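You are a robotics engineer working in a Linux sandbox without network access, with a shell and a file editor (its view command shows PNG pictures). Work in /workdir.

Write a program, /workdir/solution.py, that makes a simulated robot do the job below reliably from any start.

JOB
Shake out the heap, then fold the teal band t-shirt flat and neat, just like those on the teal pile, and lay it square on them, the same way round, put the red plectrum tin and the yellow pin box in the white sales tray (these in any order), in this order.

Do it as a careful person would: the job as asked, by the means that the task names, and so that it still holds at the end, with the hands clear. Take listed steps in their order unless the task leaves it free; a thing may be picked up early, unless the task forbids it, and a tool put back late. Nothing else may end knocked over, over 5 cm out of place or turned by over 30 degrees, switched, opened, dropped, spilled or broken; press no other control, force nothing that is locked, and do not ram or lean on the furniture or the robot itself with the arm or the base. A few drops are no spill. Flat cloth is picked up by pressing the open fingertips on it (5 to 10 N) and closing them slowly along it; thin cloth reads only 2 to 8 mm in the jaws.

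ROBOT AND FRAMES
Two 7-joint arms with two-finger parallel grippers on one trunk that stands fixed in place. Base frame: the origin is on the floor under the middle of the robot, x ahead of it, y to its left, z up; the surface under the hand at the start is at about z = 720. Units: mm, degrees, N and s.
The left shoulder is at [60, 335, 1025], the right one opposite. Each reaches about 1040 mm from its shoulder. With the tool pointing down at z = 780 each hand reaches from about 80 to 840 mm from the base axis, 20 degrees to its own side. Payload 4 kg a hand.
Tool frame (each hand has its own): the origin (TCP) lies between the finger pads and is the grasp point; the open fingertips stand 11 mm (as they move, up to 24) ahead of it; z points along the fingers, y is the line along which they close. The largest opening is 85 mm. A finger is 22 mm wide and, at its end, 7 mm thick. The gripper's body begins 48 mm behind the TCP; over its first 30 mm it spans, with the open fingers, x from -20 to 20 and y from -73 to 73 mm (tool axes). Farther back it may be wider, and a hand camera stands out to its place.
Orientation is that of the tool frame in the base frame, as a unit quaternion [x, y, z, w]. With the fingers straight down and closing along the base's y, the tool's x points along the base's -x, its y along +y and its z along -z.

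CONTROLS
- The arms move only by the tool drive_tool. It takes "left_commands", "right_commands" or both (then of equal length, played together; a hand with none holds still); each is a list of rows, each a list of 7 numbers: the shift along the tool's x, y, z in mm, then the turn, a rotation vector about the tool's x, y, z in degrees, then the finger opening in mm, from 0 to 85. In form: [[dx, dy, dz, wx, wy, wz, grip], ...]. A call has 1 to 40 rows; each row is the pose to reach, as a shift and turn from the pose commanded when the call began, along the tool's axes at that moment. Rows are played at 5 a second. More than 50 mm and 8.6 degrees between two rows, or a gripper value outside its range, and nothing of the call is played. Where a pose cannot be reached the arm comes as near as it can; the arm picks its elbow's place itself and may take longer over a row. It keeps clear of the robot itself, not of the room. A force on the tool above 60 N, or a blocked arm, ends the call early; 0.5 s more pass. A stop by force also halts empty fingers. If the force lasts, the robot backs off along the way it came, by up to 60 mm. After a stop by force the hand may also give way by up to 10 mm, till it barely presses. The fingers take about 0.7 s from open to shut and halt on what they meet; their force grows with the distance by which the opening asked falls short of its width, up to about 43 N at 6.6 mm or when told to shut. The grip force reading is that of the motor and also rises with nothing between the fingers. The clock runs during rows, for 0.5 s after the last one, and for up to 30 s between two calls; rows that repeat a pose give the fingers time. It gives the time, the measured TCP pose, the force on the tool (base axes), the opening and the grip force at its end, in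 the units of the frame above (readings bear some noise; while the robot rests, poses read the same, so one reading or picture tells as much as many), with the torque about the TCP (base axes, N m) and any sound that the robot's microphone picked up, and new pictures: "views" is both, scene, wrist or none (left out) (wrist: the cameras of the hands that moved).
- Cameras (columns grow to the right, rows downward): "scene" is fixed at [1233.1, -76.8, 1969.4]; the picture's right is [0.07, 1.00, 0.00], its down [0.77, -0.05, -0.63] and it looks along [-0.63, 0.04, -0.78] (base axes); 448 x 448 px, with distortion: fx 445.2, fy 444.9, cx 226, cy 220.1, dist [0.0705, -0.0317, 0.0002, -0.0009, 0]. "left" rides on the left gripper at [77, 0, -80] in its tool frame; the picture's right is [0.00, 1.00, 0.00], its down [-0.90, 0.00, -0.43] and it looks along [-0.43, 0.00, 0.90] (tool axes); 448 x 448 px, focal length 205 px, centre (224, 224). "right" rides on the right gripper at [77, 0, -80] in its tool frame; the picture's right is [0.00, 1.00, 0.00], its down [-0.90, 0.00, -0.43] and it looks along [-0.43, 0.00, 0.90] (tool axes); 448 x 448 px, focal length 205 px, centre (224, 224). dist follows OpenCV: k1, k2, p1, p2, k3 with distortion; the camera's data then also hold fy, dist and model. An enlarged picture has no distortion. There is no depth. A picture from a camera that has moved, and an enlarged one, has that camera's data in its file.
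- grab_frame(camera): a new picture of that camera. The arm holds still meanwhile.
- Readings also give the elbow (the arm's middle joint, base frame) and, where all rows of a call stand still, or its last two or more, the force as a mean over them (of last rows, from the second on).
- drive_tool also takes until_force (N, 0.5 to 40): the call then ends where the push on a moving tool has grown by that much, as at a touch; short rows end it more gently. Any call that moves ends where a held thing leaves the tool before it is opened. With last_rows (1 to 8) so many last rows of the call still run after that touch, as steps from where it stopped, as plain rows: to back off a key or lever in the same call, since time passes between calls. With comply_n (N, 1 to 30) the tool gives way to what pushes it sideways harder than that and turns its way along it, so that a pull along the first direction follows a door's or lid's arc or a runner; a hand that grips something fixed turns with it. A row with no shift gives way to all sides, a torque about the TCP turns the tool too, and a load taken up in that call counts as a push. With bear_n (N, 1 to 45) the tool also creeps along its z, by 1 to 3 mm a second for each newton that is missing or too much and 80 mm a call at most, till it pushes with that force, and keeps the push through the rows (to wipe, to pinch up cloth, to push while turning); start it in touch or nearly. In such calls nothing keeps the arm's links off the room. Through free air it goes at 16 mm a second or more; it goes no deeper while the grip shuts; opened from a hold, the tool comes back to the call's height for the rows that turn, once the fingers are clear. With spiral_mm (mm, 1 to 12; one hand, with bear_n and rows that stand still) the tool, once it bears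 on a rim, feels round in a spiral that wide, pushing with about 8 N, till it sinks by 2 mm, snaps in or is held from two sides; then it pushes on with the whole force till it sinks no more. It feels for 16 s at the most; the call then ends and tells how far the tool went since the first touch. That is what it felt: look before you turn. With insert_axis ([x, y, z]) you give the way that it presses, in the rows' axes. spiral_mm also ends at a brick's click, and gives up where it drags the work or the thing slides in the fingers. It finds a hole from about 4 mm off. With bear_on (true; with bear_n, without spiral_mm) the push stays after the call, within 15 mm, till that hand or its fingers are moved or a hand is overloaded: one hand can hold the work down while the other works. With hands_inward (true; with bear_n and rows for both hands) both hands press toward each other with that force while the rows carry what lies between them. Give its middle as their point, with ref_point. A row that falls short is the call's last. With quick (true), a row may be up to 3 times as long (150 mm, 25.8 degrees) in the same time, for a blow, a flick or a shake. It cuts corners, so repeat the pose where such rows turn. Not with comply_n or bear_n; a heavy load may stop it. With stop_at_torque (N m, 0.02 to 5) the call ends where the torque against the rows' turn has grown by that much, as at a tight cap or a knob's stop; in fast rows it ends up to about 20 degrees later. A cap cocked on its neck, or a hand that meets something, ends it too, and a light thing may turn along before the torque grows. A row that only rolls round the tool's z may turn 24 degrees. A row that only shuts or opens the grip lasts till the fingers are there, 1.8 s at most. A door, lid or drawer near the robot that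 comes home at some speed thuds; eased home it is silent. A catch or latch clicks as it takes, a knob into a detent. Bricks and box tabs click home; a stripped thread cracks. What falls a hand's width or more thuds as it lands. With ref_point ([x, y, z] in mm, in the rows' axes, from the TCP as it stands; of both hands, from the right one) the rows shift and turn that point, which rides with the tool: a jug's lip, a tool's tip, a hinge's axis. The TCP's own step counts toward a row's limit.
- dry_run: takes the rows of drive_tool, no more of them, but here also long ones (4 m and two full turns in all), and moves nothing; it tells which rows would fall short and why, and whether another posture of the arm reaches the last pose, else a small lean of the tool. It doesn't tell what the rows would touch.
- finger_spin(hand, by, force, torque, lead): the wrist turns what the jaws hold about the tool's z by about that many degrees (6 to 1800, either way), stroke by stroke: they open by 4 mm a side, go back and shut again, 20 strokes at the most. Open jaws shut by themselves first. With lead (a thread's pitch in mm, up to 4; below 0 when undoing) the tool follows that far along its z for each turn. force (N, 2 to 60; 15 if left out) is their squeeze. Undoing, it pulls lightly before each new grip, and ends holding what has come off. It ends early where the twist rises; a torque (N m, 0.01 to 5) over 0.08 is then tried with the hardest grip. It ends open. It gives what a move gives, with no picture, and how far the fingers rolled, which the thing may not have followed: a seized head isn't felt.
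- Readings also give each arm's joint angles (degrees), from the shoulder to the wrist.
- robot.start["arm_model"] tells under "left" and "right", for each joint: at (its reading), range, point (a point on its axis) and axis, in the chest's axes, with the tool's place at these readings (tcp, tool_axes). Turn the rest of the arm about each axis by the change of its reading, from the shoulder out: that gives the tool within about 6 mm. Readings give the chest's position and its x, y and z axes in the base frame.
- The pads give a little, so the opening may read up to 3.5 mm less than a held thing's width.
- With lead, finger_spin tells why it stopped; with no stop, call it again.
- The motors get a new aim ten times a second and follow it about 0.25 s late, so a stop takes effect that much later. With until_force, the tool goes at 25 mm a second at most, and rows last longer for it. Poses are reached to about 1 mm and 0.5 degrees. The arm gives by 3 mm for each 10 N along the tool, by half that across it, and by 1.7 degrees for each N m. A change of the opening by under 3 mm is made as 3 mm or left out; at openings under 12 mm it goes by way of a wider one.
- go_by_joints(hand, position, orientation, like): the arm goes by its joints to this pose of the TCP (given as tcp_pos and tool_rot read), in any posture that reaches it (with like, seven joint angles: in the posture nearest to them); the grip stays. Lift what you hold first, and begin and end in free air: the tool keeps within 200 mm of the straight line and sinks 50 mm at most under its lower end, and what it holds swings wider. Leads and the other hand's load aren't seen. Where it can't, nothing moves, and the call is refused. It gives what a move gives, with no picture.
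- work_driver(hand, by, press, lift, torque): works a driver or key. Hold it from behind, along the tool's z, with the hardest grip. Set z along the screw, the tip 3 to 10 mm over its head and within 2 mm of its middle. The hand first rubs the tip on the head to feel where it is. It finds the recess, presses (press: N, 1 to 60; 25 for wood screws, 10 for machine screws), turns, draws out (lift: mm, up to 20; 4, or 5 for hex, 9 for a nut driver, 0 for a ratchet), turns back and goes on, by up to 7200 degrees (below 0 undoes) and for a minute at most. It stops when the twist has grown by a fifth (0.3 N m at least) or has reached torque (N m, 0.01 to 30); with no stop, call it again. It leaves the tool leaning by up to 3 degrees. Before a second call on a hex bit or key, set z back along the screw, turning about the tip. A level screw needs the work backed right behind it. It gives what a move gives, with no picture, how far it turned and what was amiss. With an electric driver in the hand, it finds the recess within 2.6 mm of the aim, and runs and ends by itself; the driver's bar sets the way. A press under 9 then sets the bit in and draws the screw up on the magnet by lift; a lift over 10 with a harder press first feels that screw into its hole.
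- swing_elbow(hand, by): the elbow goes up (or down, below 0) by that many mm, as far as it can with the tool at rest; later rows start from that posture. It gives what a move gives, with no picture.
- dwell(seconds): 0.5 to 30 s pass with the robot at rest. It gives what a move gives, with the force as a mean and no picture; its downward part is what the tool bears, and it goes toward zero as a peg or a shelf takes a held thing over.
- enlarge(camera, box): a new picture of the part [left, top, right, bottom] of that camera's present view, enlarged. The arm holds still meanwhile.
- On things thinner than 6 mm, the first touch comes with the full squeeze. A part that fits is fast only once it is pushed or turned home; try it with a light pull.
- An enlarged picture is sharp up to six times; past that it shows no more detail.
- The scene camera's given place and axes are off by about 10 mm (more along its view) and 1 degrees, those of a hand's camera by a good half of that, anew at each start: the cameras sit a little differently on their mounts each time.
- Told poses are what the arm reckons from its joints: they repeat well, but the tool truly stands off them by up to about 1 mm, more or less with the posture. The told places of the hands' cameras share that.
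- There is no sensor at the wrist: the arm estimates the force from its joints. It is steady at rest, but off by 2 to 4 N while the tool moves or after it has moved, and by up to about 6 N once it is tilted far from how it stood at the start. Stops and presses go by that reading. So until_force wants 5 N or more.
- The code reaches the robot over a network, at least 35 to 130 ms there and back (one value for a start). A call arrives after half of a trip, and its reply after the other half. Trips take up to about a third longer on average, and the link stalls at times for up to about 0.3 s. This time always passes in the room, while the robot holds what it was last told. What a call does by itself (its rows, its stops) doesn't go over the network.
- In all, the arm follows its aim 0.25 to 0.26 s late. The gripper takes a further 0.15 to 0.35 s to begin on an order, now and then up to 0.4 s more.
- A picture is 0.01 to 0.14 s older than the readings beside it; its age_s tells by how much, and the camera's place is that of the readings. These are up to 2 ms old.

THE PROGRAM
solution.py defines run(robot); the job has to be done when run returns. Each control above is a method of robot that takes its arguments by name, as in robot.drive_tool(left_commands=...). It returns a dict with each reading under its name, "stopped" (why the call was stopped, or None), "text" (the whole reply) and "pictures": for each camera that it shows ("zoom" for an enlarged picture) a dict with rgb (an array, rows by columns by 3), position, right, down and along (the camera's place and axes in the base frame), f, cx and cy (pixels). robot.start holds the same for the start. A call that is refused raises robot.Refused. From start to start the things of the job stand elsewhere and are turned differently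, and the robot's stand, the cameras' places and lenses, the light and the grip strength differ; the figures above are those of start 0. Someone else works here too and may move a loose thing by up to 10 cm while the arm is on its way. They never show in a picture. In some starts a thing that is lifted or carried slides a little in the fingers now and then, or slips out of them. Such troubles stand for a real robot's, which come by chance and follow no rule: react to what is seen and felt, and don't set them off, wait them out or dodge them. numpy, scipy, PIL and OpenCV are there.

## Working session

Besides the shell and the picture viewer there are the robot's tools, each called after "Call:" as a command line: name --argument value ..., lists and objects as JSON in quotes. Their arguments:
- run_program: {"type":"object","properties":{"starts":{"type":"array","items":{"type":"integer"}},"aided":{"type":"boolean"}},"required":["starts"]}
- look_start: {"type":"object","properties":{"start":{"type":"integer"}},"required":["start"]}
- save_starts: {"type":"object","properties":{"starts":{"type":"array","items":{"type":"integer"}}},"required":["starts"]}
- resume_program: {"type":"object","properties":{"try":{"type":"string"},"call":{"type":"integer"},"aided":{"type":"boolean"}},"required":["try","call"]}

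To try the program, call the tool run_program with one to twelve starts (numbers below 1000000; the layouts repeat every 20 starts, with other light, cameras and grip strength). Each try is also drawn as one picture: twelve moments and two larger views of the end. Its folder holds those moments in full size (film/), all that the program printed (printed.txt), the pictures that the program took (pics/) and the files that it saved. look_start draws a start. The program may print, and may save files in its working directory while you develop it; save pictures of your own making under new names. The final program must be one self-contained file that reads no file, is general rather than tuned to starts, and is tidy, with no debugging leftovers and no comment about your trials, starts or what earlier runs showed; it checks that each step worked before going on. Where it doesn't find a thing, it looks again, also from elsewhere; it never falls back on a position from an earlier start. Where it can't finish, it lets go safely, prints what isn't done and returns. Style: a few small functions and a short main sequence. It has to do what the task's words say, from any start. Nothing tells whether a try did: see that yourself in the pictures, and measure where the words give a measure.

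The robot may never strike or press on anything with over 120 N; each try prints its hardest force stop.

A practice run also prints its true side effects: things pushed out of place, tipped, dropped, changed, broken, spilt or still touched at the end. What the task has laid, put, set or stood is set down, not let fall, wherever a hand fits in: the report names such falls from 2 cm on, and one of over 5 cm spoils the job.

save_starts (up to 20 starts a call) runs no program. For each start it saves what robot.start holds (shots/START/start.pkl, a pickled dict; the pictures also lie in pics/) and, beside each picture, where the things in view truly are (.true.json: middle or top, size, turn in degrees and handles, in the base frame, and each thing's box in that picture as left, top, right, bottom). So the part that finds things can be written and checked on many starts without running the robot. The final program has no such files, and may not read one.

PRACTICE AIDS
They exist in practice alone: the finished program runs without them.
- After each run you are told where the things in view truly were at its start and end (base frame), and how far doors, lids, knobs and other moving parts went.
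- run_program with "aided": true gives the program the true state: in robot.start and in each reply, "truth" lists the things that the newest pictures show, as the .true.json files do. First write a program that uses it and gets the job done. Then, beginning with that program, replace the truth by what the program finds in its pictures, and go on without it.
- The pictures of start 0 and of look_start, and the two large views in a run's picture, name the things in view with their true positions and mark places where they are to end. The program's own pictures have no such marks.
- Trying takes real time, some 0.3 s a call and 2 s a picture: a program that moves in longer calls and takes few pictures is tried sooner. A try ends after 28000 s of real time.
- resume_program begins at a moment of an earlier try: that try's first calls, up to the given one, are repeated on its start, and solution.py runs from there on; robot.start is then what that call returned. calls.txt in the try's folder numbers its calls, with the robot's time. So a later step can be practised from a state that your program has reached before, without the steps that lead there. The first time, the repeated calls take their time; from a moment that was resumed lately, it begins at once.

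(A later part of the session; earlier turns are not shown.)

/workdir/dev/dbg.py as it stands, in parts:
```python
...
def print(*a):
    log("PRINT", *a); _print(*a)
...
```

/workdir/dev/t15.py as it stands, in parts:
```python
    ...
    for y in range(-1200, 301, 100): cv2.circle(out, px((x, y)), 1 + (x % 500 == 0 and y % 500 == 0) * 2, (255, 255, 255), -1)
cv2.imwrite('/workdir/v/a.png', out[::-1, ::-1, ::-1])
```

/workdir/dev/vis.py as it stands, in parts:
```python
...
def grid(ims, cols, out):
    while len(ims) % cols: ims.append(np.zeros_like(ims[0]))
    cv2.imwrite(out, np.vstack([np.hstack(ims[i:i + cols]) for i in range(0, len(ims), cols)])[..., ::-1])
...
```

Call:
run_program --starts '[100,101,102,103,104,105,106,107,108,109,110,111]'

```text
start 100: the program ran to its end; ended at 264 s after 145 calls; force stops 0; side effects: none; picture: runs/045_start100/film.png
truly, at the start (base frame, mm): teal band t-shirt middle [497.0, 383.0, 751.0], its own corners (two of the hem, then the upper outer ends) [[521.0, 320.0, 722.0], [498.0, 374.0, 721.0], [577.0, 446.0, 721.0], [444.0, 307.0, 721.0]], the middle of its top edge [472.0, 482.0, 722.0], 20% lying open; red plectrum tin middle [440.0, -403.0, 758.0], turned -90.0 degrees; tray top [446.0, -507.0, 752.0], turned -90.0 degrees; yellow pin box middle [443.0, -335.0, 759.0], turned -90.0 degrees; folded teal t-shirt middle [610.0, -447.0, 800.0], turned -90.0 degrees; folded teal t-shirt middle [617.0, -442.0, 779.0], turned -89.0 degrees; folded teal t-shirt middle [609.0, -450.0, 758.0], turned -92.0 degrees; black merch board middle [564.0, -446.0, 734.0], turned -90.0 degrees; white sales tray middle [446.0, -507.0, 756.0], turned -90.0 degrees
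truly, at the end (base frame, mm): teal band t-shirt middle [601.0, -442.0, 823.0], its own corners (two of the hem, then the upper outer ends) [[669.0, -405.0, 820.0], [658.0, -452.0, 819.0], [648.0, -424.0, 815.0], [610.0, -421.0, 815.0]], the middle of its top edge [711.0, -444.0, 812.0], 29% lying open; red plectrum tin middle [445.0, -532.0, 762.0], turned -91.0 degrees; tray top [446.0, -507.0, 752.0], turned -90.0 degrees; yellow pin box middle [443.0, -477.0, 763.0], turned -90.0 degrees; folded teal t-shirt middle [610.0, -447.0, 800.0], turned -90.0 degrees; folded teal t-shirt middle [617.0, -442.0, 779.0], turned -89.0 degrees; white sales tray middle [446.0, -507.0, 756.0], turned -90.0 degrees; folded teal t-shirt middle [610.0, -450.0, 758.0], turned -92.0 degrees; black merch board middle [564.0, -446.0, 734.0], turned -90.0 degrees; blue jack lead middle [706.0, 400.0, 724.0]
truly, parts that move: tester test button slides from 0 (shut) to 3 (open) mm: -0 at the start, -0 to -0 on the way, -0 at the end
The folded shirt measures 214 x 190 mm, those on the pile 214 x 185 mm.

start 101: the program ran to its end; ended at 304 s after 168 calls; force stops 0; side effects: none; picture: runs/045_start101/film.png
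truly, at the start (base frame, mm): teal band t-shirt middle [663.0, 411.0, 751.0], its own corners (two of the hem, then the upper outer ends) [[666.0, 343.0, 722.0], [661.0, 401.0, 721.0], [761.0, 446.0, 721.0], [589.0, 356.0, 721.0]], the middle of its top edge [671.0, 511.0, 722.0], 20% lying open; red plectrum tin middle [644.0, -385.0, 758.0], turned -101.0 degrees; tray top [632.0, -489.0, 752.0], turned -101.0 degrees; yellow pin box middle [659.0, -319.0, 759.0], turned -101.0 degrees
truly, at the end (base frame, mm): teal band t-shirt middle [778.0, -449.0, 824.0], its own corners (two of the hem, then the upper outer ends) [[855.0, -444.0, 823.0], [830.0, -480.0, 818.0], [823.0, -454.0, 815.0], [796.0, -472.0, 821.0]], the middle of its top edge [873.0, -451.0, 812.0], 27% lying open; red plectrum tin middle [616.0, -504.0, 762.0], turned -101.0 degrees; tray top [618.0, -478.0, 752.0], turned -100.0 degrees; yellow pin box middle [623.0, -449.0, 763.0], turned -99.0 degrees; white sales tray middle [618.0, -478.0, 756.0], turned -100.0 degrees; folded teal t-shirt middle [786.0, -452.0, 800.0], turned -101.0 degrees
truly, parts that move: badge die slide slides from 0 (shut) to 100 (open) mm: 0 at the start, 0 to 0 on the way, 0 at the end
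The folded shirt measures 206 x 192 mm, those on the pile 214 x 186 mm.

start 102: the program ran to its end; ended at 308 s after 166 calls; force stops 0; side effects: none; picture: runs/045_start102/film.png
truly, at the start (base frame, mm): teal band t-shirt middle [577.0, 356.0, 751.0], its own corners (two of the hem, then the upper outer ends) [[584.0, 289.0, 722.0], [576.0, 347.0, 721.0], [673.0, 397.0, 721.0], [506.0, 297.0, 721.0]], the middle of its top edge [579.0, 457.0, 722.0], 21% lying open; red plectrum tin middle [591.0, -409.0, 758.0], turned -100.0 degrees; tray top [580.0, -512.0, 752.0], turned -100.0 degrees; yellow pin box middle [605.0, -342.0, 759.0], turned -100.0 degrees; blue lead plug middle [770.0, 247.0, 727.0], turned -178.0 degrees; white sales tray middle [580.0, -512.0, 756.0], turned -100.0 degrees; blue lead plug middle [840.0, 247.0, 727.0], turned -1.0 degrees; folded teal t-shirt middle [751.0, -479.0, 800.0], turned -99.0 degrees
truly, at the end (base frame, mm): teal band t-shirt middle [725.0, -466.0, 823.0], its own corners (two of the hem, then the upper outer ends) [[800.0, -438.0, 822.0], [769.0, -523.0, 822.0], [781.0, -452.0, 815.0], [756.0, -503.0, 822.0]], the middle of its top edge [836.0, -475.0, 812.0], 29% lying open; red plectrum tin middle [564.0, -527.0, 762.0], turned -98.0 degrees; tray top [568.0, -501.0, 752.0], turned -99.0 degrees; yellow pin box middle [573.0, -471.0, 763.0], turned -99.0 degrees; white sales tray middle [568.0, -501.0, 756.0], turned -99.0 degrees; folded teal t-shirt middle [737.0, -472.0, 800.0], turned -98.0 degrees; folded teal t-shirt middle [743.0, -473.0, 779.0], turned -97.0 degrees; folded teal t-shirt middle [737.0, -479.0, 758.0], turned -100.0 degrees; black merch board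 middle [693.0, -461.0, 734.0], turned -98.0 degrees
truly, parts that move: badge die slide slides from 0 (shut) to 100 (open) mm: 0 at the start, 0 to 0 on the way, 0 at the end
The folded shirt measures 217 x 191 mm, those on the pile 212 x 184 mm.

start 103: the program ran to its end; ended at 272 s after 148 calls; force stops 0; side effects: none; picture: runs/045_start103/film.png
truly, at the start (base frame, mm): teal band t-shirt middle [465.0, 482.0, 751.0], its own corners (two of the hem, then the upper outer ends) [[467.0, 414.0, 722.0], [463.0, 473.0, 722.0], [564.0, 515.0, 721.0], [390.0, 428.0, 721.0]], the middle of its top edge [475.0, 582.0, 722.0], 20% lying open; red plectrum tin middle [491.0, -306.0, 758.0], turned -100.0 degrees; tray top [480.0, -409.0, 752.0], turned -100.0 degrees; yellow pin box middle [505.0, -239.0, 759.0], turned -100.0 degrees; folded teal t-shirt middle [651.0, -377.0, 800.0], turned -100.0 degrees; folded teal t-shirt middle [657.0, -380.0, 779.0], turned -99.0 degrees; black merch board middle [607.0, -368.0, 734.0], turned -100.0 degrees; blue lead plug middle [670.0, 347.0, 727.0], turned -178.0 degrees; folded teal t-shirt middle [650.0, -385.0, 758.0], turned -101.0 degrees; white sales tray middle [480.0, -409.0, 756.0], turned -100.0 degrees; blue lead plug middle [740.0, 347.0, 727.0], turned -1.0 degrees; red lead plug middle [820.0, 347.0, 727.0], turned -1.0 degrees
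truly, at the end (base frame, mm): teal band t-shirt middle [638.0, -375.0, 823.0], its own corners (two of the hem, then the upper outer ends) [[695.0, -365.0, 825.0], [692.0, -403.0, 819.0], [672.0, -368.0, 818.0], [661.0, -400.0, 829.0]], the middle of its top edge [747.0, -388.0, 812.0], 28% lying open; red plectrum tin middle [476.0, -435.0, 762.0], turned -102.0 degrees; tray top [480.0, -408.0, 752.0], turned -100.0 degrees; yellow pin box middle [486.0, -378.0, 763.0], turned -100.0 degrees; folded teal t-shirt middle [651.0, -377.0, 800.0], turned -100.0 degrees; white sales tray middle [480.0, -408.0, 756.0], turned -100.0 degrees; folded teal t-shirt middle [657.0, -380.0, 779.0], turned -99.0 degrees; folded teal t-shirt middle [650.0, -385.0, 758.0], turned -101.0 degrees; black merch board middle [607.0, -368.0, 734.0], turned -100.0 degrees; blue jack lead middle [706.0, 500.0, 724.0]
The folded shirt measures 213 x 189 mm, those on the pile 212 x 184 mm.

start 104: the program ran to its end; ended at 276 s after 146 calls; force stops 0; side effects: none; picture: runs/045_start104/film.png
truly, at the start (base frame, mm): teal band t-shirt middle [520.0, 545.0, 751.0], its own corners (two of the hem, then the upper outer ends) [[525.0, 478.0, 722.0], [518.0, 536.0, 722.0], [617.0, 584.0, 721.0], [448.0, 487.0, 721.0]], the middle of its top edge [525.0, 646.0, 722.0], 20% lying open; red plectrum tin middle [507.0, -289.0, 758.0], turned -99.0 degrees; tray top [497.0, -393.0, 752.0], turned -99.0 degrees; yellow pin box middle [520.0, -223.0, 759.0], turned -99.0 degrees; folded teal t-shirt middle [668.0, -359.0, 800.0], turned -99.0 degrees; folded teal t-shirt middle [673.0, -361.0, 779.0], turned -98.0 degrees; black merch board middle [623.0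, -351.0, 734.0], turned -99.0 degrees; white sales tray middle [497.0, -393.0, 756.0], turned -99.0 degrees; folded teal t-shirt middle [667.0, -367.0, 758.0], turned -101.0 degrees; blue lead plug middle [720.0, 397.0, 727.0], turned -178.0 degrees; blue lead plug middle [790.0, 397.0, 727.0], turned -1.0 degrees
truly, at the end (base frame, mm): teal band t-shirt middle [651.0, -354.0, 824.0], its own corners (two of the hem, then the upper outer ends) [[700.0, -328.0, 824.0], [684.0, -379.0, 819.0], [671.0, -350.0, 815.0], [695.0, -395.0, 824.0]], the middle of its top edge [755.0, -371.0, 812.0], 28% lying open; red plectrum tin middle [492.0, -416.0, 762.0], turned -100.0 degrees; tray top [497.0, -389.0, 752.0], turned -99.0 degrees; yellow pin box middle [502.0, -358.0, 763.0], turned -99.0 degrees; folded teal t-shirt middle [668.0, -359.0, 800.0], turned -99.0 degrees; white sales tray middle [497.0, -389.0, 756.0], turned -99.0 degrees; folded teal t-shirt middle [674.0, -361.0, 779.0], turned -98.0 degrees; folded teal t-shirt middle [667.0, -367.0, 758.0], turned -101.0 degrees; black merch board middle [623.0, -351.0, 734.0], turned -99.0 degrees
truly, parts that move: badge die slide slides from 0 (shut) to 100 (open) mm: 0 at the start, 0 to 0 on the way, 0 at the end; tester test button slides from 0 (shut) to 3 (open) mm: -0 at the start, -0 to -0 on the way, -0 at the end
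The folded shirt measures 229 x 193 mm, those on the pile 214 x 186 mm.

start 105: the program ran to its end; ended at 1229 s after 587 calls; force stops 0; side effects: none; picture: runs/045_start105/film.png
truly, at the start (base frame, mm): teal band t-shirt middle [669.0, 402.0, 751.0], its own corners (two of the hem, then the upper outer ends) [[669.0, 334.0, 722.0], [667.0, 393.0, 721.0], [768.0, 433.0, 721.0], [593.0, 350.0, 721.0]], the middle of its top edge [681.0, 502.0, 722.0], 21% lying open; red plectrum tin middle [672.0, -451.0, 758.0], turned -93.0 degrees; tray top [674.0, -555.0, 752.0], turned -93.0 degrees; yellow pin box middle [678.0, -383.0, 759.0], turned -93.0 degrees; white sales tray middle [674.0, -555.0, 756.0], turned -93.0 degrees; folded teal t-shirt middle [840.0, -501.0, 800.0], turned -92.0 degrees; black merch board middle [795.0, -498.0, 734.0], turned -93.0 degrees
truly, at the end (base frame, mm): teal band t-shirt middle [806.0, -501.0, 825.0], its own corners (two of the hem, then the upper outer ends) [[863.0, -484.0, 821.0], [852.0, -529.0, 818.0], [819.0, -539.0, 820.0], [819.0, -505.0, 816.0]], the middle of its top edge [914.0, -506.0, 813.0], 27% lying open; red plectrum tin middle [653.0, -565.0, 762.0], turned -99.0 degrees; tray top [654.0, -538.0, 752.0], turned -93.0 degrees; yellow pin box middle [654.0, -509.0, 763.0], turned -93.0 degrees; white sales tray middle [654.0, -538.0, 756.0], turned -93.0 degrees; folded teal t-shirt middle [817.0, -497.0, 800.0], turned -96.0 degrees
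truly, parts that move: tester test button slides from 0 (shut) to 3 (open) mm: -0 at the start, -0 to -0 on the way, -0 at the end
The folded shirt measures 225 x 202 mm, those on the pile 218 x 189 mm.
The shirt has to be begun again, as the folded shirt is not like those on the pile.
The shirt has to be begun again, as the left hand holds no cloth.
The shirt has to be begun again, as the shirt would not lie flat on its print.
The shirt has to be begun again, as the shirt would not lie flat on its print.
The folded shirt measures 220 x 200 mm, those on the pile 218 x 189 mm.

start 106: the program ran to its end; ended at 635 s after 299 calls; force stops 0; side effects: none; picture: runs/045_start106/film.png
truly, at the start (base frame, mm): teal band t-shirt middle [494.0, 366.0, 751.0], its own corners (two of the hem, then the upper outer ends) [[502.0, 298.0, 722.0], [493.0, 356.0, 721.0], [588.0, 408.0, 721.0], [425.0, 305.0, 721.0]], the middle of its top edge [494.0, 467.0, 722.0], 20% lying open; red plectrum tin middle [445.0, -422.0, 758.0], turned -86.0 degrees; tray top [459.0, -525.0, 752.0], turned -86.0 degrees; yellow pin box middle [444.0, -354.0, 759.0], turned -86.0 degrees; folded teal t-shirt middle [618.0, -454.0, 800.0], turned -86.0 degrees; blue lead plug middle [670.0, 247.0, 727.0], turned -178.0 degrees; folded teal t-shirt middle [625.0, -445.0, 779.0], turned -85.0 degrees; folded teal t-shirt middle [620.0, -454.0, 758.0], turned -88.0 degrees; black merch board middle [573.0, -456.0, 734.0], turned -86.0 degrees; white sales tray middle [459.0, -525.0, 756.0], turned -86.0 degrees; blue lead plug middle [740.0, 247.0, 727.0], turned -1.0 degrees; red lead plug middle [820.0, 247.0, 727.0], turned -1.0 degrees; blue jack lead middle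 [706.0, 400.0, 724.0]
truly, at the end (base frame, mm): teal band t-shirt middle [611.0, -457.0, 824.0], its own corners (two of the hem, then the upper outer ends) [[676.0, -427.0, 822.0], [668.0, -487.0, 824.0], [626.0, -475.0, 817.0], [650.0, -476.0, 831.0]], the middle of its top edge [714.0, -450.0, 812.0], 27% lying open; red plectrum tin middle [459.0, -550.0, 762.0], turned -97.0 degrees; tray top [459.0, -523.0, 752.0], turned -87.0 degrees; yellow pin box middle [457.0, -493.0, 763.0], turned -86.0 degrees; folded teal t-shirt middle [618.0, -454.0, 800.0], turned -86.0 degrees; white sales tray middle [459.0, -523.0, 756.0], turned -87.0 degrees; folded teal t-shirt middle [625.0, -445.0, 779.0], turned -85.0 degrees; folded teal t-shirt middle [621.0, -454.0, 758.0], turned -88.0 degrees; black merch board middle [573.0, -456.0, 734.0], turned -86.0 degrees
truly, parts that move: badge die slide slides from 0 (shut) to 100 (open) mm: 0 at the start, 0 to 0 on the way, 0 at the end
The shirt has to be begun again, as the shirt would not lie flat on its print.
The folded shirt measures 212 x 188 mm, those on the pile 212 x 184 mm.

start 107: the program ran to its end; ended at 280 s after 148 calls; force stops 0; side effects: none; picture: runs/045_start107/film.png
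truly, at the start (base frame, mm): teal band t-shirt middle [388.0, 468.0, 751.0], its own corners (two of the hem, then the upper outer ends) [[390.0, 400.0, 722.0], [386.0, 459.0, 721.0], [486.0, 501.0, 721.0], [313.0, 414.0, 721.0]], the middle of its top edge [398.0, 568.0, 722.0], 21% lying open; red plectrum tin middle [387.0, -318.0, 758.0], turned -101.0 degrees; tray top [375.0, -422.0, 752.0], turned -101.0 degrees; yellow pin box middle [402.0, -252.0, 759.0], turned -101.0 degrees; folded teal t-shirt middle [546.0, -391.0, 800.0], turned -100.0 degrees; folded teal t-shirt middle [552.0, -395.0, 779.0], turned -99.0 degrees; blue lead plug middle [570.0, 347.0, 727.0], turned -178.0 degrees; folded teal t-shirt middle [545.0, -399.0, 758.0], turned -102.0 degrees; black merch board middle [502.0, -382.0, 734.0], turned -101.0 degrees; blue lead plug middle [640.0, 347.0, 727.0], turned -1.0 degrees; white sales tray middle [375.0, -422.0, 756.0], turned -101.0 degrees; red lead plug middle [720.0, 347.0, 727.0], turned -1.0 degrees
truly, at the end (base frame, mm): teal band t-shirt middle [535.0, -396.0, 823.0], its own corners (two of the hem, then the upper outer ends) [[593.0, -385.0, 819.0], [589.0, -419.0, 819.0], [539.0, -431.0, 819.0], [558.0, -434.0, 835.0]], the middle of its top edge [641.0, -417.0, 812.0], 29% lying open; red plectrum tin middle [370.0, -448.0, 762.0], turned -100.0 degrees; tray top [375.0, -422.0, 752.0], turned -101.0 degrees; yellow pin box middle [379.0, -392.0, 763.0], turned -101.0 degrees; folded teal t-shirt middle [547.0, -391.0, 800.0], turned -100.0 degrees; folded teal t-shirt middle [552.0, -395.0, 779.0], turned -99.0 degrees; folded teal t-shirt middle [545.0, -399.0, 758.0], turned -102.0 degrees; black merch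 board middle [502.0, -382.0, 734.0], turned -101.0 degrees; white sales tray middle [375.0, -422.0, 756.0], turned -101.0 degrees; blue jack lead middle [606.0, 500.0, 724.0]; blue lead plug middle [570.0, 347.0, 727.0], turned -178.0 degrees
truly, parts that move: tester test button slides from 0 (shut) to 3 (open) mm: -0 at the start, -0 to -0 on the way, -0 at the end
The folded shirt measures 215 x 204 mm, those on the pile 218 x 189 mm.

start 108: the program ran to its end; ended at 1150 s after 528 calls; force stops 0; side effects: none; picture: runs/045_start108/film.png
truly, at the start (base frame, mm): teal band t-shirt middle [501.0, 359.0, 751.0], its own corners (two of the hem, then the upper outer ends) [[516.0, 293.0, 722.0], [501.0, 349.0, 722.0], [591.0, 411.0, 721.0], [438.0, 291.0, 721.0]], the middle of its top edge [490.0, 459.0, 722.0], 20% lying open; red plectrum tin middle [465.0, -421.0, 758.0], turned -84.0 degrees; tray top [483.0, -524.0, 752.0], turned -84.0 degrees; yellow pin box middle [461.0, -353.0, 759.0], turned -84.0 degrees; folded teal t-shirt middle [639.0, -446.0, 800.0], turned -84.0 degrees; folded teal t-shirt middle [646.0, -435.0, 779.0], turned -83.0 degrees; black merch board middle [594.0, -450.0, 734.0], turned -84.0 degrees; folded teal t-shirt middle [642.0, -444.0, 758.0], turned -85.0 degrees; white sales tray middle [483.0, -524.0, 756.0], turned -84.0 degrees; blue lead plug middle [670.0, 247.0, 727.0], turned -178.0 degrees
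truly, at the end (base frame, mm): teal band t-shirt middle [628.0, -447.0, 823.0], its own corners (two of the hem, then the upper outer ends) [[686.0, -428.0, 818.0], [682.0, -475.0, 818.0], [678.0, -415.0, 820.0], [664.0, -476.0, 822.0]], the middle of its top edge [734.0, -425.0, 813.0], 28% lying open; red plectrum tin middle [487.0, -551.0, 762.0], turned -87.0 degrees; tray top [484.0, -525.0, 752.0], turned -84.0 degrees; yellow pin box middle [480.0, -496.0, 763.0], turned -84.0 degrees; folded teal t-shirt middle [639.0, -446.0, 800.0], turned -84.0 degrees; white sales tray middle [484.0, -525.0, 756.0], turned -84.0 degrees; folded teal t-shirt middle [646.0, -435.0, 779.0], turned -83.0 degrees; folded teal t-shirt middle [642.0, -444.0, 758.0], turned -85.0 degrees; black merch board middle [594.0, -450.0, 734.0], turned -84.0 degrees; blue jack lead middle [706.0, 400.0, 724.0]
The shirt has to be begun again, as the shirt would not lie flat on its print.
The shirt has to be begun again, as the shirt would not lie flat on its print.
The folded shirt measures 200 x 190 mm, those on the pile 215 x 187 mm.
The shirt has to be begun again, as the folded shirt is not like those on the pile.
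The folded shirt measures 213 x 201 mm, those on the pile 215 x 187 mm.

start 109: the program ran to its end; ended at 307 s after 161 calls; force stops 0; side effects: none; picture: runs/045_start109/film.png
truly, at the start (base frame, mm): teal band t-shirt middle [371.0, 114.0, 751.0], its own corners (two of the hem, then the upper outer ends) [[374.0, 46.0, 722.0], [369.0, 105.0, 721.0], [469.0, 148.0, 721.0], [297.0, 59.0, 721.0]], the middle of its top edge [380.0, 214.0, 722.0], 20% lying open; red plectrum tin middle [378.0, -721.0, 758.0], turned -74.0 degrees; tray top [414.0, -818.0, 752.0], turned -74.0 degrees; yellow pin box middle [361.0, -654.0, 759.0], turned -74.0 degrees; folded teal t-shirt middle [553.0, -714.0, 800.0], turned -73.0 degrees; folded teal t-shirt middle [558.0, -706.0, 779.0], turned -72.0 degrees; folded teal t-shirt middle [554.0, -712.0, 758.0], turned -75.0 degrees; blue lead plug middle [570.0, -53.0, 727.0], turned -178.0 degrees; black merch board middle [509.0, -726.0, 734.0], turned -74.0 degrees; blue lead plug middle [640.0, -53.0, 727.0], turned -1.0 degrees; blue jack lead middle [606.0, 100.0, 724.0]; white sales tray middle [414.0, -818.0, 756.0], turned -74.0 degrees; red lead plug middle [720.0, -53.0, 727.0], turned -1.0 degrees
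truly, at the end (base frame, mm): teal band t-shirt middle [538.0, -712.0, 824.0], its own corners (two of the hem, then the upper outer ends) [[598.0, -655.0, 824.0], [600.0, -728.0, 819.0], [555.0, -731.0, 815.0], [537.0, -660.0, 821.0]], the middle of its top edge [632.0, -684.0, 813.0], 28% lying open; red plectrum tin middle [417.0, -838.0, 762.0], turned -72.0 degrees; tray top [409.0, -812.0, 752.0], turned -73.0 degrees; yellow pin box middle [399.0, -785.0, 763.0], turned -72.0 degrees; folded teal t-shirt middle [544.0, -711.0, 800.0], turned -76.0 degrees; folded teal t-shirt middle [549.0, -703.0, 779.0], turned -75.0 degrees; folded teal t-shirt middle [547.0, -707.0, 758.0], turned -77.0 degrees; white sales tray middle [409.0, -812.0, 756.0], turned -73.0 degrees; black merch board middle [501.0, -717.0, 734.0], turned -74.0 degrees
truly, parts that move: badge die slide slides from 0 (shut) to 100 (open) mm: 0 at the start, 0 to 0 on the way, 0 at the end; badge press plunger slides from 0 (shut) to 31 (open) mm: -0 at the start, -0 to -0 on the way, -0 at the end
The folded shirt measures 211 x 197 mm, those on the pile 215 x 187 mm.

start 110: the program ran to its end; ended at 268 s after 148 calls; force stops 0; side effects: none; picture: runs/045_start110/film.png
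truly, at the start (base frame, mm): teal band t-shirt middle [514.0, 404.0, 751.0], its own corners (two of the hem, then the upper outer ends) [[522.0, 336.0, 722.0], [513.0, 395.0, 722.0], [609.0, 446.0, 721.0], [444.0, 343.0, 721.0]], the middle of its top edge [514.0, 505.0, 722.0], 21% lying open; red plectrum tin middle [448.0, -389.0, 758.0], turned -84.0 degrees; tray top [466.0, -491.0, 752.0], turned -84.0 degrees; yellow pin box middle [444.0, -321.0, 759.0], turned -84.0 degrees; folded teal t-shirt middle [622.0, -413.0, 800.0], turned -84.0 degrees; folded teal t-shirt middle [628.0, -402.0, 779.0], turned -83.0 degrees; folded teal t-shirt middle [624.0, -411.0, 758.0], turned -85.0 degrees; white sales tray middle [466.0, -491.0, 756.0], turned -84.0 degrees; black merch board middle [577.0, -417.0, 734.0], turned -84.0 degrees; blue lead plug middle [670.0, 297.0, 727.0], turned -178.0 degrees
truly, at the end (base frame, mm): teal band t-shirt middle [611.0, -413.0, 824.0], its own corners (two of the hem, then the upper outer ends) [[673.0, -367.0, 820.0], [668.0, -439.0, 821.0], [660.0, -388.0, 815.0], [607.0, -384.0, 815.0]], the middle of its top edge [721.0, -391.0, 812.0], 29% lying open; red plectrum tin middle [469.0, -517.0, 762.0], turned -85.0 degrees; tray top [466.0, -492.0, 752.0], turned -84.0 degrees; yellow pin box middle [460.0, -462.0, 763.0], turned -84.0 degrees; folded teal t-shirt middle [622.0, -413.0, 800.0], turned -84.0 degrees; white sales tray middle [466.0, -492.0, 756.0], turned -84.0 degrees; folded teal t-shirt middle [629.0, -402.0, 779.0], turned -83.0 degrees; folded teal t-shirt middle [624.0, -411.0, 758.0], turned -85.0 degrees; black merch board middle [577.0, -417.0, 734.0], turned -84.0 degrees; blue jack lead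 middle [706.0, 450.0, 724.0]
truly, parts that move: badge die slide slides from 0 (shut) to 100 (open) mm: 0 at the start, 0 to 0 on the way, 0 at the end; tester test button slides from 0 (shut) to 3 (open) mm: -0 at the start, -0 to -0 on the way, -0 at the end
The folded shirt measures 217 x 190 mm, those on the pile 213 x 186 mm.

start 111: the program ran to its end; ended at 264 s after 146 calls; force stops 0; side effects: none; picture: runs/045_start111/film.png
truly, at the start (base frame, mm): teal band t-shirt middle [443.0, 443.0, 751.0], its own corners (two of the hem, then the upper outer ends) [[432.0, 376.0, 722.0], [439.0, 434.0, 722.0], [545.0, 458.0, 721.0], [359.0, 403.0, 721.0]], the middle of its top edge [470.0, 540.0, 722.0], 21% lying open; red plectrum tin middle [398.0, -370.0, 758.0], turned -89.0 degrees; tray top [407.0, -474.0, 752.0], turned -89.0 degrees; yellow pin box middle [399.0, -302.0, 759.0], turned -89.0 degrees; folded teal t-shirt middle [569.0, -409.0, 800.0], turned -89.0 degrees; blue lead plug middle [620.0, 297.0, 727.0], turned -178.0 degrees; folded teal t-shirt middle [577.0, -402.0, 779.0], turned -88.0 degrees; folded teal t-shirt middle [570.0, -411.0, 758.0], turned -90.0 degrees; blue lead plug middle [690.0, 297.0, 727.0], turned -1.0 degrees; black merch board middle [524.0, -409.0, 734.0], turned -89.0 degrees; white sales tray middle [407.0, -474.0, 756.0], turned -89.0 degrees; red lead plug middle [770.0, 297.0, 727.0], turned -1.0 degrees; blue jack lead middle [656.0, 450.0, 724.0]; red lead plug middle [830.0, 297.0, 727.0], turned -178.0 degrees
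truly, at the end (base frame, mm): teal band t-shirt middle [560.0, -405.0, 824.0], its own corners (two of the hem, then the upper outer ends) [[630.0, -378.0, 819.0], [624.0, -437.0, 819.0], [576.0, -392.0, 819.0], [556.0, -376.0, 815.0]], the middle of its top edge [670.0, -394.0, 812.0], 29% lying open; red plectrum tin middle [407.0, -498.0, 762.0], turned -88.0 degrees; tray top [407.0, -474.0, 752.0], turned -89.0 degrees; yellow pin box middle [404.0, -443.0, 763.0], turned -89.0 degrees; folded teal t-shirt middle [569.0, -409.0, 800.0], turned -89.0 degrees; folded teal t-shirt middle [577.0, -402.0, 779.0], turned -88.0 degrees; folded teal t-shirt middle [570.0, -411.0, 758.0], turned -90.0 degrees; white sales tray middle [407.0, -474.0, 756.0], turned -89.0 degrees; black merch board middle [524.0, -409.0, 734.0], turned -89.0 degrees; blue jack lead middle [656.0, 450.0, 724.0]
The folded shirt measures 222 x 208 mm, those on the pile 220 x 192 mm.
```

```bash
cd /workdir; cp solution.py dev/old/solution_045.py; ls runs/045_start100 runs/045_start100/film | head -40; ls runs/045_start100/pics | wc -l; python - <<'E'
from PIL import Image
im=Image.open('runs/045_start100/film.png'); print(im.size)
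E
```

```text
runs/045_start100:
calls.txt
film
film.png
pics
printed.txt
solution.py

runs/045_start100/film:
00_0s.png
01_18s.png
02_37s.png
03_55s.png
04_72s.png
05_94s.png
06_111s.png
07_132s.png
08_159s.png
09_191s.png
10_227s.png
11_264s.png
80
(1280, 1000)
```

View /workdir/runs/045_start100/film.png

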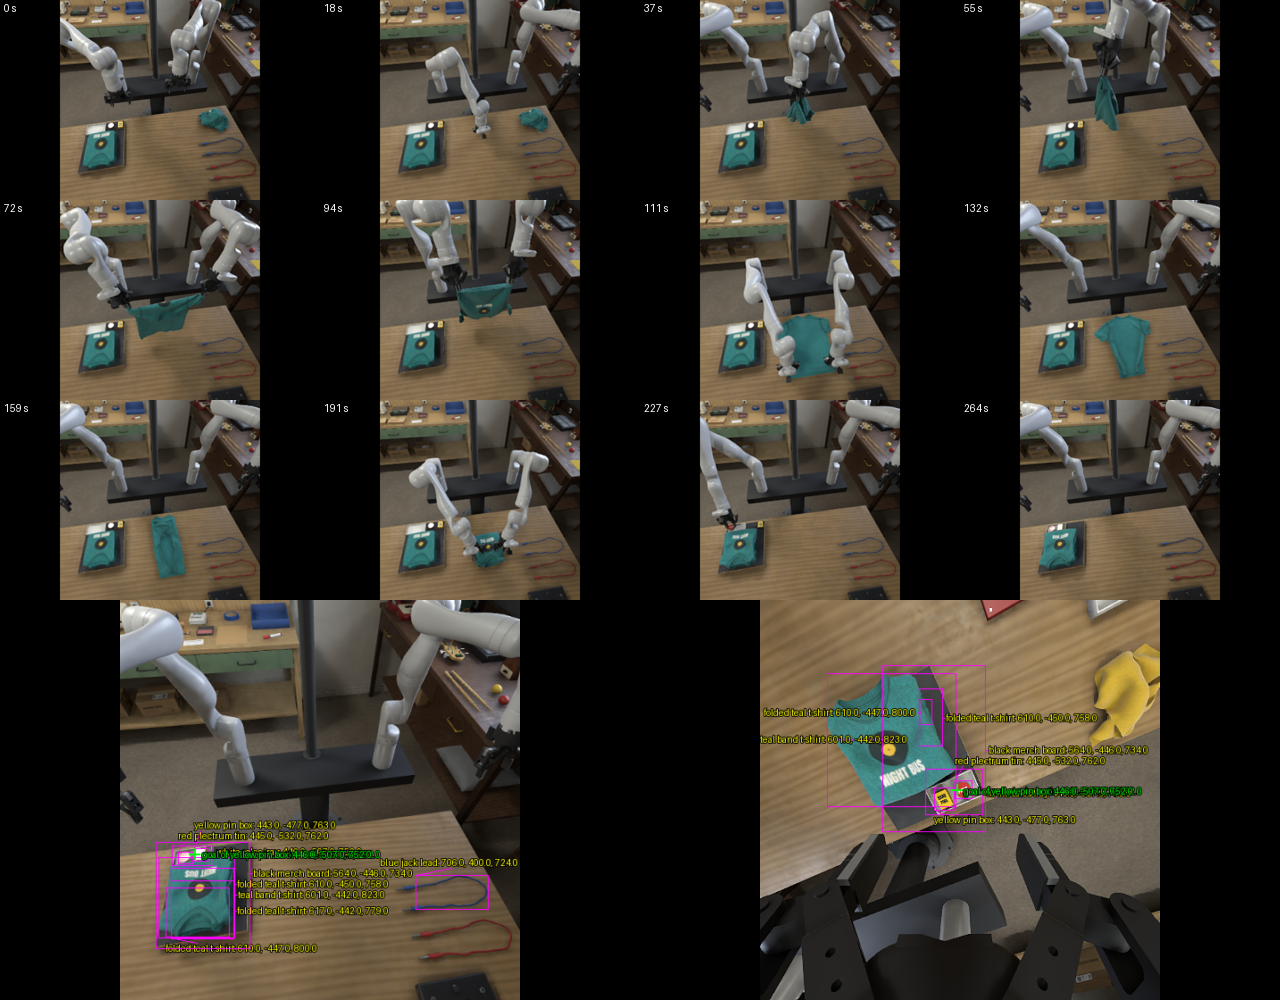

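```bash
cd /workdir; tail -40 runs/045_start100/calls.txt | cut -c1-150; ls runs/045_start100/pics | tail -24; cat dev/show.py
```

```text
106 209.3 s drive_tool
107 211.4 s drive_tool
108 211.5 s enlarge
109 212.9 s drive_tool
110 212.9 s enlarge
111 214.6 s drive_tool
112 214.7 s enlarge
113 216.3 s drive_tool
114 216.4 s enlarge
115 218.0 s drive_tool
116 218.1 s enlarge
117 221.8 s drive_tool
118 223.4 s drive_tool
119 225.3 s drive_tool
120 227.3 s drive_tool
121 229.1 s drive_tool
122 230.2 s drive_tool
123 232.9 s drive_tool
124 235.0 s drive_tool
125 235.1 s enlarge
126 236.5 s drive_tool
127 236.6 s enlarge
128 239.2 s drive_tool
129 239.2 s enlarge
130 241.5 s drive_tool
131 241.5 s enlarge
132 244.2 s drive_tool
133 245.8 s drive_tool
134 247.6 s drive_tool
135 249.6 s drive_tool
136 251.4 s drive_tool
137 252.5 s drive_tool
138 255.2 s drive_tool
139 257.3 s drive_tool
140 257.4 s enlarge
141 259.8 s drive_tool
142 259.8 s enlarge
143 262.1 s drive_tool
144 262.2 s enlarge
145 263.9 s drive_tool
135_zoom.json
135_zoom.png
137_zoom.json
137_zoom.png
140_zoom.json
140_zoom.png
142_zoom.json
142_zoom.png
144_zoom.json
144_zoom.png
154_zoom.json
154_zoom.png
156_zoom.json
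156_zoom.png
158_zoom.json
158_zoom.png
161_zoom.json
161_zoom.png
171_zoom.json
171_zoom.png
173_zoom.json
173_zoom.png
175_zoom.json
175_zoom.png
"""show.py RUN [cols] [size] [first]: scene snaps as they are, left pictures from above."""
import sys, re, pickle, numpy as np, cv2, os
sys.path.insert(0, '/workdir/dev'); import vis
runs = sys.argv[1].split(','); cols, size, first = [int(a) for a in sys.argv[2:5]] + [4, 400, 0][len(sys.argv[2:5]):]; ims = []
pat = sys.argv[5] if len(sys.argv) > 5 else ''
for run in runs:
  mine = []
  for l in open(f'/workdir/runs/{run}/log.txt'):
    m = re.match(r'#(\d+) enlarge (\w+)', l)
    if not m or not re.search(pat, l.split('@')[-1]): continue
    k, cam = int(m.group(1)), m.group(2); raw = cam == 'scene' or 'side_view' in l
    if cam == 'right' and not raw and 'find' not in l or cam == 'right' and 'find_packet' in l: continue
    p, t = pickle.load(open(f'/workdir/runs/{run}/pic{k:03d}.pkl', 'rb'))
    if raw or not t: im = cv2.resize(p['rgb'], (size, size), interpolation=cv2.INTER_AREA)
    else:
        c = t['centre']; half = 280 if "find" not in l else 170; cell = 2 * half / size
        im = cv2.resize(vis.top(p, c, half, cell, c[2]), (size, size))
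        for j, q in enumerate(t['own_corners'] + [t['neck']]):
            px = (int((c[1] + half - q[1]) / cell), int((c[0] + half - q[0]) / cell)); cv2.circle(im, px, 2, (255, 0, 255), -1)
        cv2.line(im, (5, size - 6), (5 + int(50 / cell), size - 6), (255, 255, 255), 1)
    cv2.putText(im, f"{run} #{k} top {t['top_z'] if t else ''}", (3, 12), 0, .4, (255, 255, 0), 1); mine.append(im)
  ims += mine[first:]
if os.path.exists('/workdir/v/b.png'): os.remove('/workdir/v/b.png')
vis.grid(ims, cols, '/workdir/v/b.png')
```

```bash
cd /workdir; cat runs/045_start100/pics/135_zoom.json; echo; cat dev/vis.py; ls runs/045_start100/pics | tr '\n' ' '; grep -c enlarge runs/045_start100/calls.txt
```

```text
{"position": [573.3, -448.4, 1195.0], "right": [0.0032, -1.0, -0.005], "down": [-0.9478, -0.0046, 0.3189], "along": [-0.3189, 0.0037, -0.9478], "f": 336.5, "cx": 223.2, "cy": 367.6, "age_s": 0.032}
import sys, glob, pickle, numpy as np, cv2
def project(pic, pts):
    d = pts - pic["position"]; z = np.maximum(d @ pic["along"], 1e-3)
    return pic["cx"] + pic["f"] * (d @ pic["right"]) / z, pic["cy"] + pic["f"] * (d @ pic["down"]) / z
def top(pic, c, half=330, cell=1.5, z=724):
    g = np.arange(half, -half, -cell)
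    X, Y = np.meshgrid(c[0] + g, c[1] + g, indexing="ij")
    u, v = project(pic, np.dstack([X, Y, np.full_like(X, z)]))
    return cv2.remap(pic["rgb"], (u - .5).astype("f4"), (v - .5).astype("f4"), cv2.INTER_CUBIC)
def tile(f, cell=1.5, half=330):
    p, t = pickle.load(open(f, 'rb')); c = t['centre']
    im = top(p, c, half, cell).copy()
    for k, q in enumerate(t['own_corners'] + [t['neck']]):
        px = (int((c[1] + half - q[1]) / cell), int((c[0] + half - q[0]) / cell))
        cv2.circle(im, px, 2, (255, 0, 255), -1); cv2.putText(im, '0123n'[k], (px[0] + 4, px[1]), 0, .5, (255, 255, 0), 1)
    cv2.putText(im, f.replace('runs/', '') + f" {t['lies_open']}", (3, 12), 0, .4, (255, 255, 255), 1)
    return im
def grid(ims, cols, out):
    while len(ims) % cols: ims.append(np.zeros_like(ims[0]))
    cv2.imwrite(out, np.vstack([np.hstack(ims[i:i + cols]) for i in range(0, len(ims), cols)])[..., ::-1])
if __name__ == '__main__':
    grid([tile(f, float(sys.argv[3])) for f in sys.argv[4:]], int(sys.argv[2]), sys.argv[1])
000_left.json 000_left.png 000_right.json 000_right.png 000_scene.json 000_scene.png 002_zoom.json 002_zoom.png 003_zoom.json 003_zoom.png 006_zoom.json 006_zoom.png 007_zoom.json 007_zoom.png 009_zoom.json 009_zoom.png 010_zoom.json 010_zoom.png 012_zoom.json 012_zoom.png 013_zoom.json 013_zoom.png 014_left.json 014_left.png 015_right.json 015_right.png 022_zoom.json 022_zoom.png 027_zoom.json 027_zoom.png 037_zoom.json 037_zoom.png 049_zoom.json 049_zoom.png 061_zoom.json 061_zoom.png 062_zoom.json 062_zoom.png 074_zoom.json 074_zoom.png 075_zoom.json 075_zoom.png 092_zoom.json 092_zoom.png 093_zoom.json 093_zoom.png 108_zoom.json 108_zoom.png 109_zoom.json 109_zoom.png 119_zoom.json 119_zoom.png 120_zoom.json 120_zoom.png 123_zoom.json 123_zoom.png 135_zoom.json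 135_zoom.png 137_zoom.json 137_zoom.png 140_zoom.json 140_zoom.png 142_zoom.json 142_zoom.png 144_zoom.json 144_zoom.png 154_zoom.json 154_zoom.png 156_zoom.json 156_zoom.png 158_zoom.json 158_zoom.png 161_zoom.json 161_zoom.png 171_zoom.json 171_zoom.png 173_zoom.json 173_zoom.png 175_zoom.json 175_zoom.png 35
```

```bash
cd /workdir; cat > dev/ends.py <<'E'
"""ends.py GLOB: the pile before and after stacking, from above, out of the program's own pictures."""
import sys, glob, json, numpy as np, cv2, os
sys.path.insert(0, '/workdir/dev'); import vis
def load(f):
    d = json.load(open(f)); p = {k: np.array(v) if isinstance(v, list) else v for k, v in d.items()}
    p['rgb'] = cv2.imread(f[:-4] + 'png')[..., ::-1].copy(); return p
def target(p, z):
    r = p['along'] + p['right'] * (224 - p['cx']) / p['f'] + p['down'] * (224 - p['cy']) / p['f']
    return p['position'] + r * (z - p['position'][2]) / r[2]
if __name__ == '__main__':
  ims = []
  for run in sorted(sum([glob.glob('/workdir/runs/' + g) for g in sys.argv[1:]], [])):
    pics = [load(f) for f in sorted(glob.glob(run + '/pics/*_zoom.json'), key=lambda f: int(os.path.basename(f).split('_')[0]))]
    first = pics[8]; c = target(first, 780)
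    same = [p for p in pics[9:] if abs(p['f'] / first['f'] - 1) < .12 and np.linalg.norm((target(p, 780) - c)[:2]) < 280 and abs(p['position'][2] - first['position'][2]) < 60 and abs(target(p, 780)[1] - c[1]) < 260]
    same = [p for p in same if np.linalg.norm((target(p, 780) - c)[:2]) < 70] or same
    p = same[-1]; c = target(p, 780) + [30, 0, 0]
    im = vis.top(p, c, 200, 1.0, 825).copy(); cv2.putText(im, os.path.basename(run), (3, 14), 0, .5, (255, 255, 0), 1); ims.append(im)
  vis.grid(ims, 4, '/workdir/v/a.png')
E
python dev/ends.py '045*'
```

```text
Traceback (most recent call last):
  File "/workdir/dev/ends.py", line 17, in <module>
    p = same[-1]; c = target(p, 780) + [30, 0, 0]
        ~~~~^^^^
IndexError: list index out of range
```

View /workdir/v/a.png

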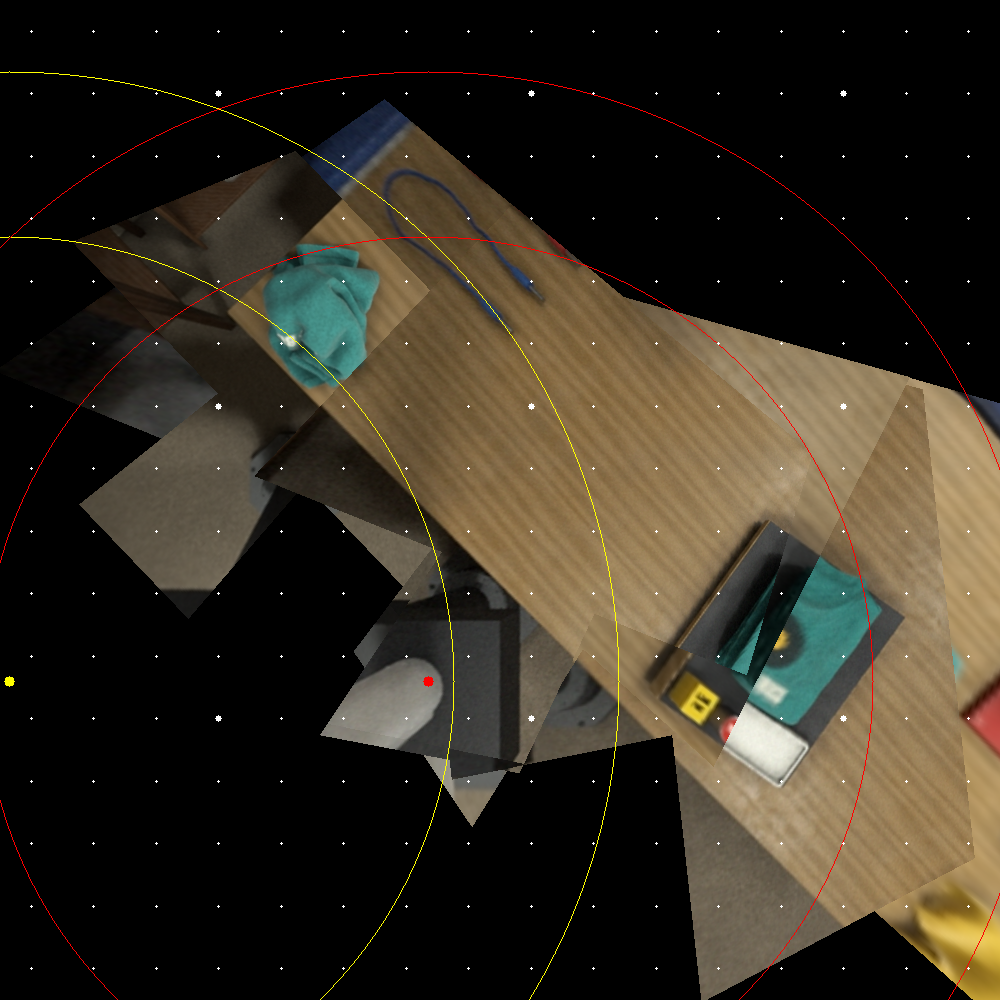

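```bash
cd /workdir; python - <<'E'
import sys, glob, os, numpy as np
sys.path.insert(0,'dev'); from ends import *
for run in ('045_start100','045_start101'):
  for f in sorted(glob.glob(f'runs/{run}/pics/*_zoom.json'))[6:]:
    p=load(f); print(os.path.basename(f), p['position'], p['f'], target(p,780).round())
E
```

```text
012_zoom.json [ 563.3  129.4 1243.3] 293.5 [571.  46. 780.]
013_zoom.json [ 604.3 -208.8 1244.2] 289.8 [ 587. -124.  780.]
022_zoom.json [ 565.1 -453.4 1205.1] 337.7 [ 599. -452.  780.]
027_zoom.json [ 535.4  366.3 1079.8] 345.4 [531. 365. 780.]
037_zoom.json [ 503.2  -37.1 1126. ] 344.1 [536. -38. 780.]
049_zoom.json [ 505.5  -96.7 1127.4] 346.7 [540. -96. 780.]
061_zoom.json [ 598.8  154.  1223.9] 301.2 [604.  64. 780.]
062_zoom.json [ 600.2 -186.1 1224.6] 302.2 [607. -94. 780.]
074_zoom.json [ 595.3  154.8 1226.5] 305.2 [610.  63. 780.]
075_zoom.json [ 599.  -182.5 1225.7] 304.2 [610. -91. 780.]
092_zoom.json [ 597.9  153.2 1225.3] 301.2 [603.  62. 780.]
093_zoom.json [ 599.8 -183.1 1225.3] 302.2 [607. -88. 780.]
108_zoom.json [ 597.4  157.9 1226.7] 305.2 [610.  65. 780.]
109_zoom.json [ 599.4 -186.8 1225.7] 303.2 [607. -94. 780.]
119_zoom.json [ 670.2  153.6 1099.1] 408.3 [698.  42. 780.]
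120_zoom.json [ 671.4 -185.3 1098.9] 408.3 [700. -73. 780.]
123_zoom.json [ 572.5 -446.1 1194.9] 336.5 [ 606. -445.  780.]
135_zoom.json [ 573.3 -448.4 1195. ] 336.5 [ 606. -447.  780.]
137_zoom.json [ 480.  -457.4 1059.2] 450.3 [ 469. -447.  780.]
140_zoom.json [ 481.8 -457.3 1059.4] 450.3 [ 470. -448.  780.]
142_zoom.json [ 480.  -457.4 1059.7] 452.5 [ 469. -448.  780.]
144_zoom.json [ 500.3 -412.  1059.1] 457.0 [ 473. -403.  780.]
154_zoom.json [ 483.  -521.2 1078.9] 483.5 [ 472. -509.  780.]
156_zoom.json [ 483.4 -522.3 1078.7] 481.0 [ 472. -509.  780.]
158_zoom.json [ 505.4 -339.3 1059.7] 457.0 [ 477. -338.  780.]
161_zoom.json [ 505.8 -333.7 1058. ] 452.5 [ 478. -334.  780.]
171_zoom.json [ 482.5 -524.  1079.4] 483.5 [ 471. -509.  780.]
173_zoom.json [ 465.1 -539.9 1078.3] 481.0 [ 468. -533.  780.]
175_zoom.json [ 482.5 -524.3 1079.8] 486.1 [ 472. -510.  780.]
012_zoom.json [ 749.9  140.9 1224.5] 284.4 [765.  61. 780.]
013_zoom.json [ 751.3 -212.  1225. ] 291.6 [ 790. -122.  780.]
023_zoom.json [ 753.  -448.4 1183.3] 321.2 [ 795. -453.  780.]
028_zoom.json [ 699.   376.1 1099.6] 370.4 [729. 375. 780.]
038_zoom.json [ 657.4  -17.5 1126.6] 342.8 [687. -17. 780.]
049_zoom.json [ 657.1  -80.8 1127.7] 345.4 [689. -81. 780.]
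061_zoom.json [ 752.7  170.1 1203.6] 288.0 [744.  86. 780.]
062_zoom.json [ 749.8 -167.7 1204.3] 288.0 [742. -83. 780.]
076_zoom.json [ 751.7  171.2 1203.9] 289.8 [747.  85. 780.]
077_zoom.json [ 748.5 -167.  1203.9] 290.7 [748. -82. 780.]
096_zoom.json [ 752.5  172.7 1207.2] 291.6 [749.  86. 780.]
097_zoom.json [ 752.2 -171.2 1202.8] 288.0 [742. -85. 780.]
115_zoom.json [ 751.5  173.5 1208. ] 292.6 [749.  85. 780.]
116_zoom.json [ 754.  -170.9 1201.6] 288.9 [745. -82. 780.]
126_zoom.json [ 783.5  176.9 1100.5] 410.1 [811.  64. 780.]
127_zoom.json [ 782.7 -162.8 1100.4] 412.0 [809. -50. 780.]
138_zoom.json [ 735.1 -278.1 1172.8] 316.8 [ 752. -277.  780.]
152_zoom.json [ 748.7 -299.6 1174.6] 319.0 [ 768. -300.  780.]
162_zoom.json [ 747.2 -448.2 1195.1] 341.5 [ 804. -450.  780.]
164_zoom.json [ 622.9 -426.5 1079.8] 491.3 [ 638. -432.  780.]
166_zoom.json [ 620.7 -427.7 1080.1] 488.7 [ 638. -433.  780.]
168_zoom.json [ 622.4 -428.  1078.9] 486.1 [ 638. -432.  780.]
170_zoom.json [ 627.5 -379.9 1080.1] 488.7 [ 646. -384.  780.]
180_zoom.json [ 617.5 -477.9 1079. ] 488.7 [ 635. -482.  780.]
183_zoom.json [ 617.6 -478.5 1080. ] 486.1 [ 635. -482.  780.]
185_zoom.json [ 643.6 -316.  1079.2] 488.7 [ 661. -318.  780.]
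187_zoom.json [ 644.3 -312.7 1079.7] 483.5 [ 662. -318.  780.]
197_zoom.json [ 617.1 -477.5 1079.2] 488.7 [ 634. -482.  780.]
199_zoom.json [ 614.3 -505.  1079.7] 488.7 [ 630. -509.  780.]
201_zoom.json [ 616.7 -478.4 1079. ] 488.7 [ 634. -482.  780.]
```

```bash
cd /workdir; python - <<'E'
s=open('dev/ends.py').read()
a=s.index("    first = pics[8]"); b=s.index("    im = vis.top")
s=s[:a]+"""    p = [p for p in pics if p['f'] < 380 and p['position'][2] > 1140][-1]; c = target(p, 780) + [5, 0, 0]
"""+s[b:]
open('dev/ends.py','w').write(s)
E
python dev/ends.py '045*'
```

```text
(no output)
```

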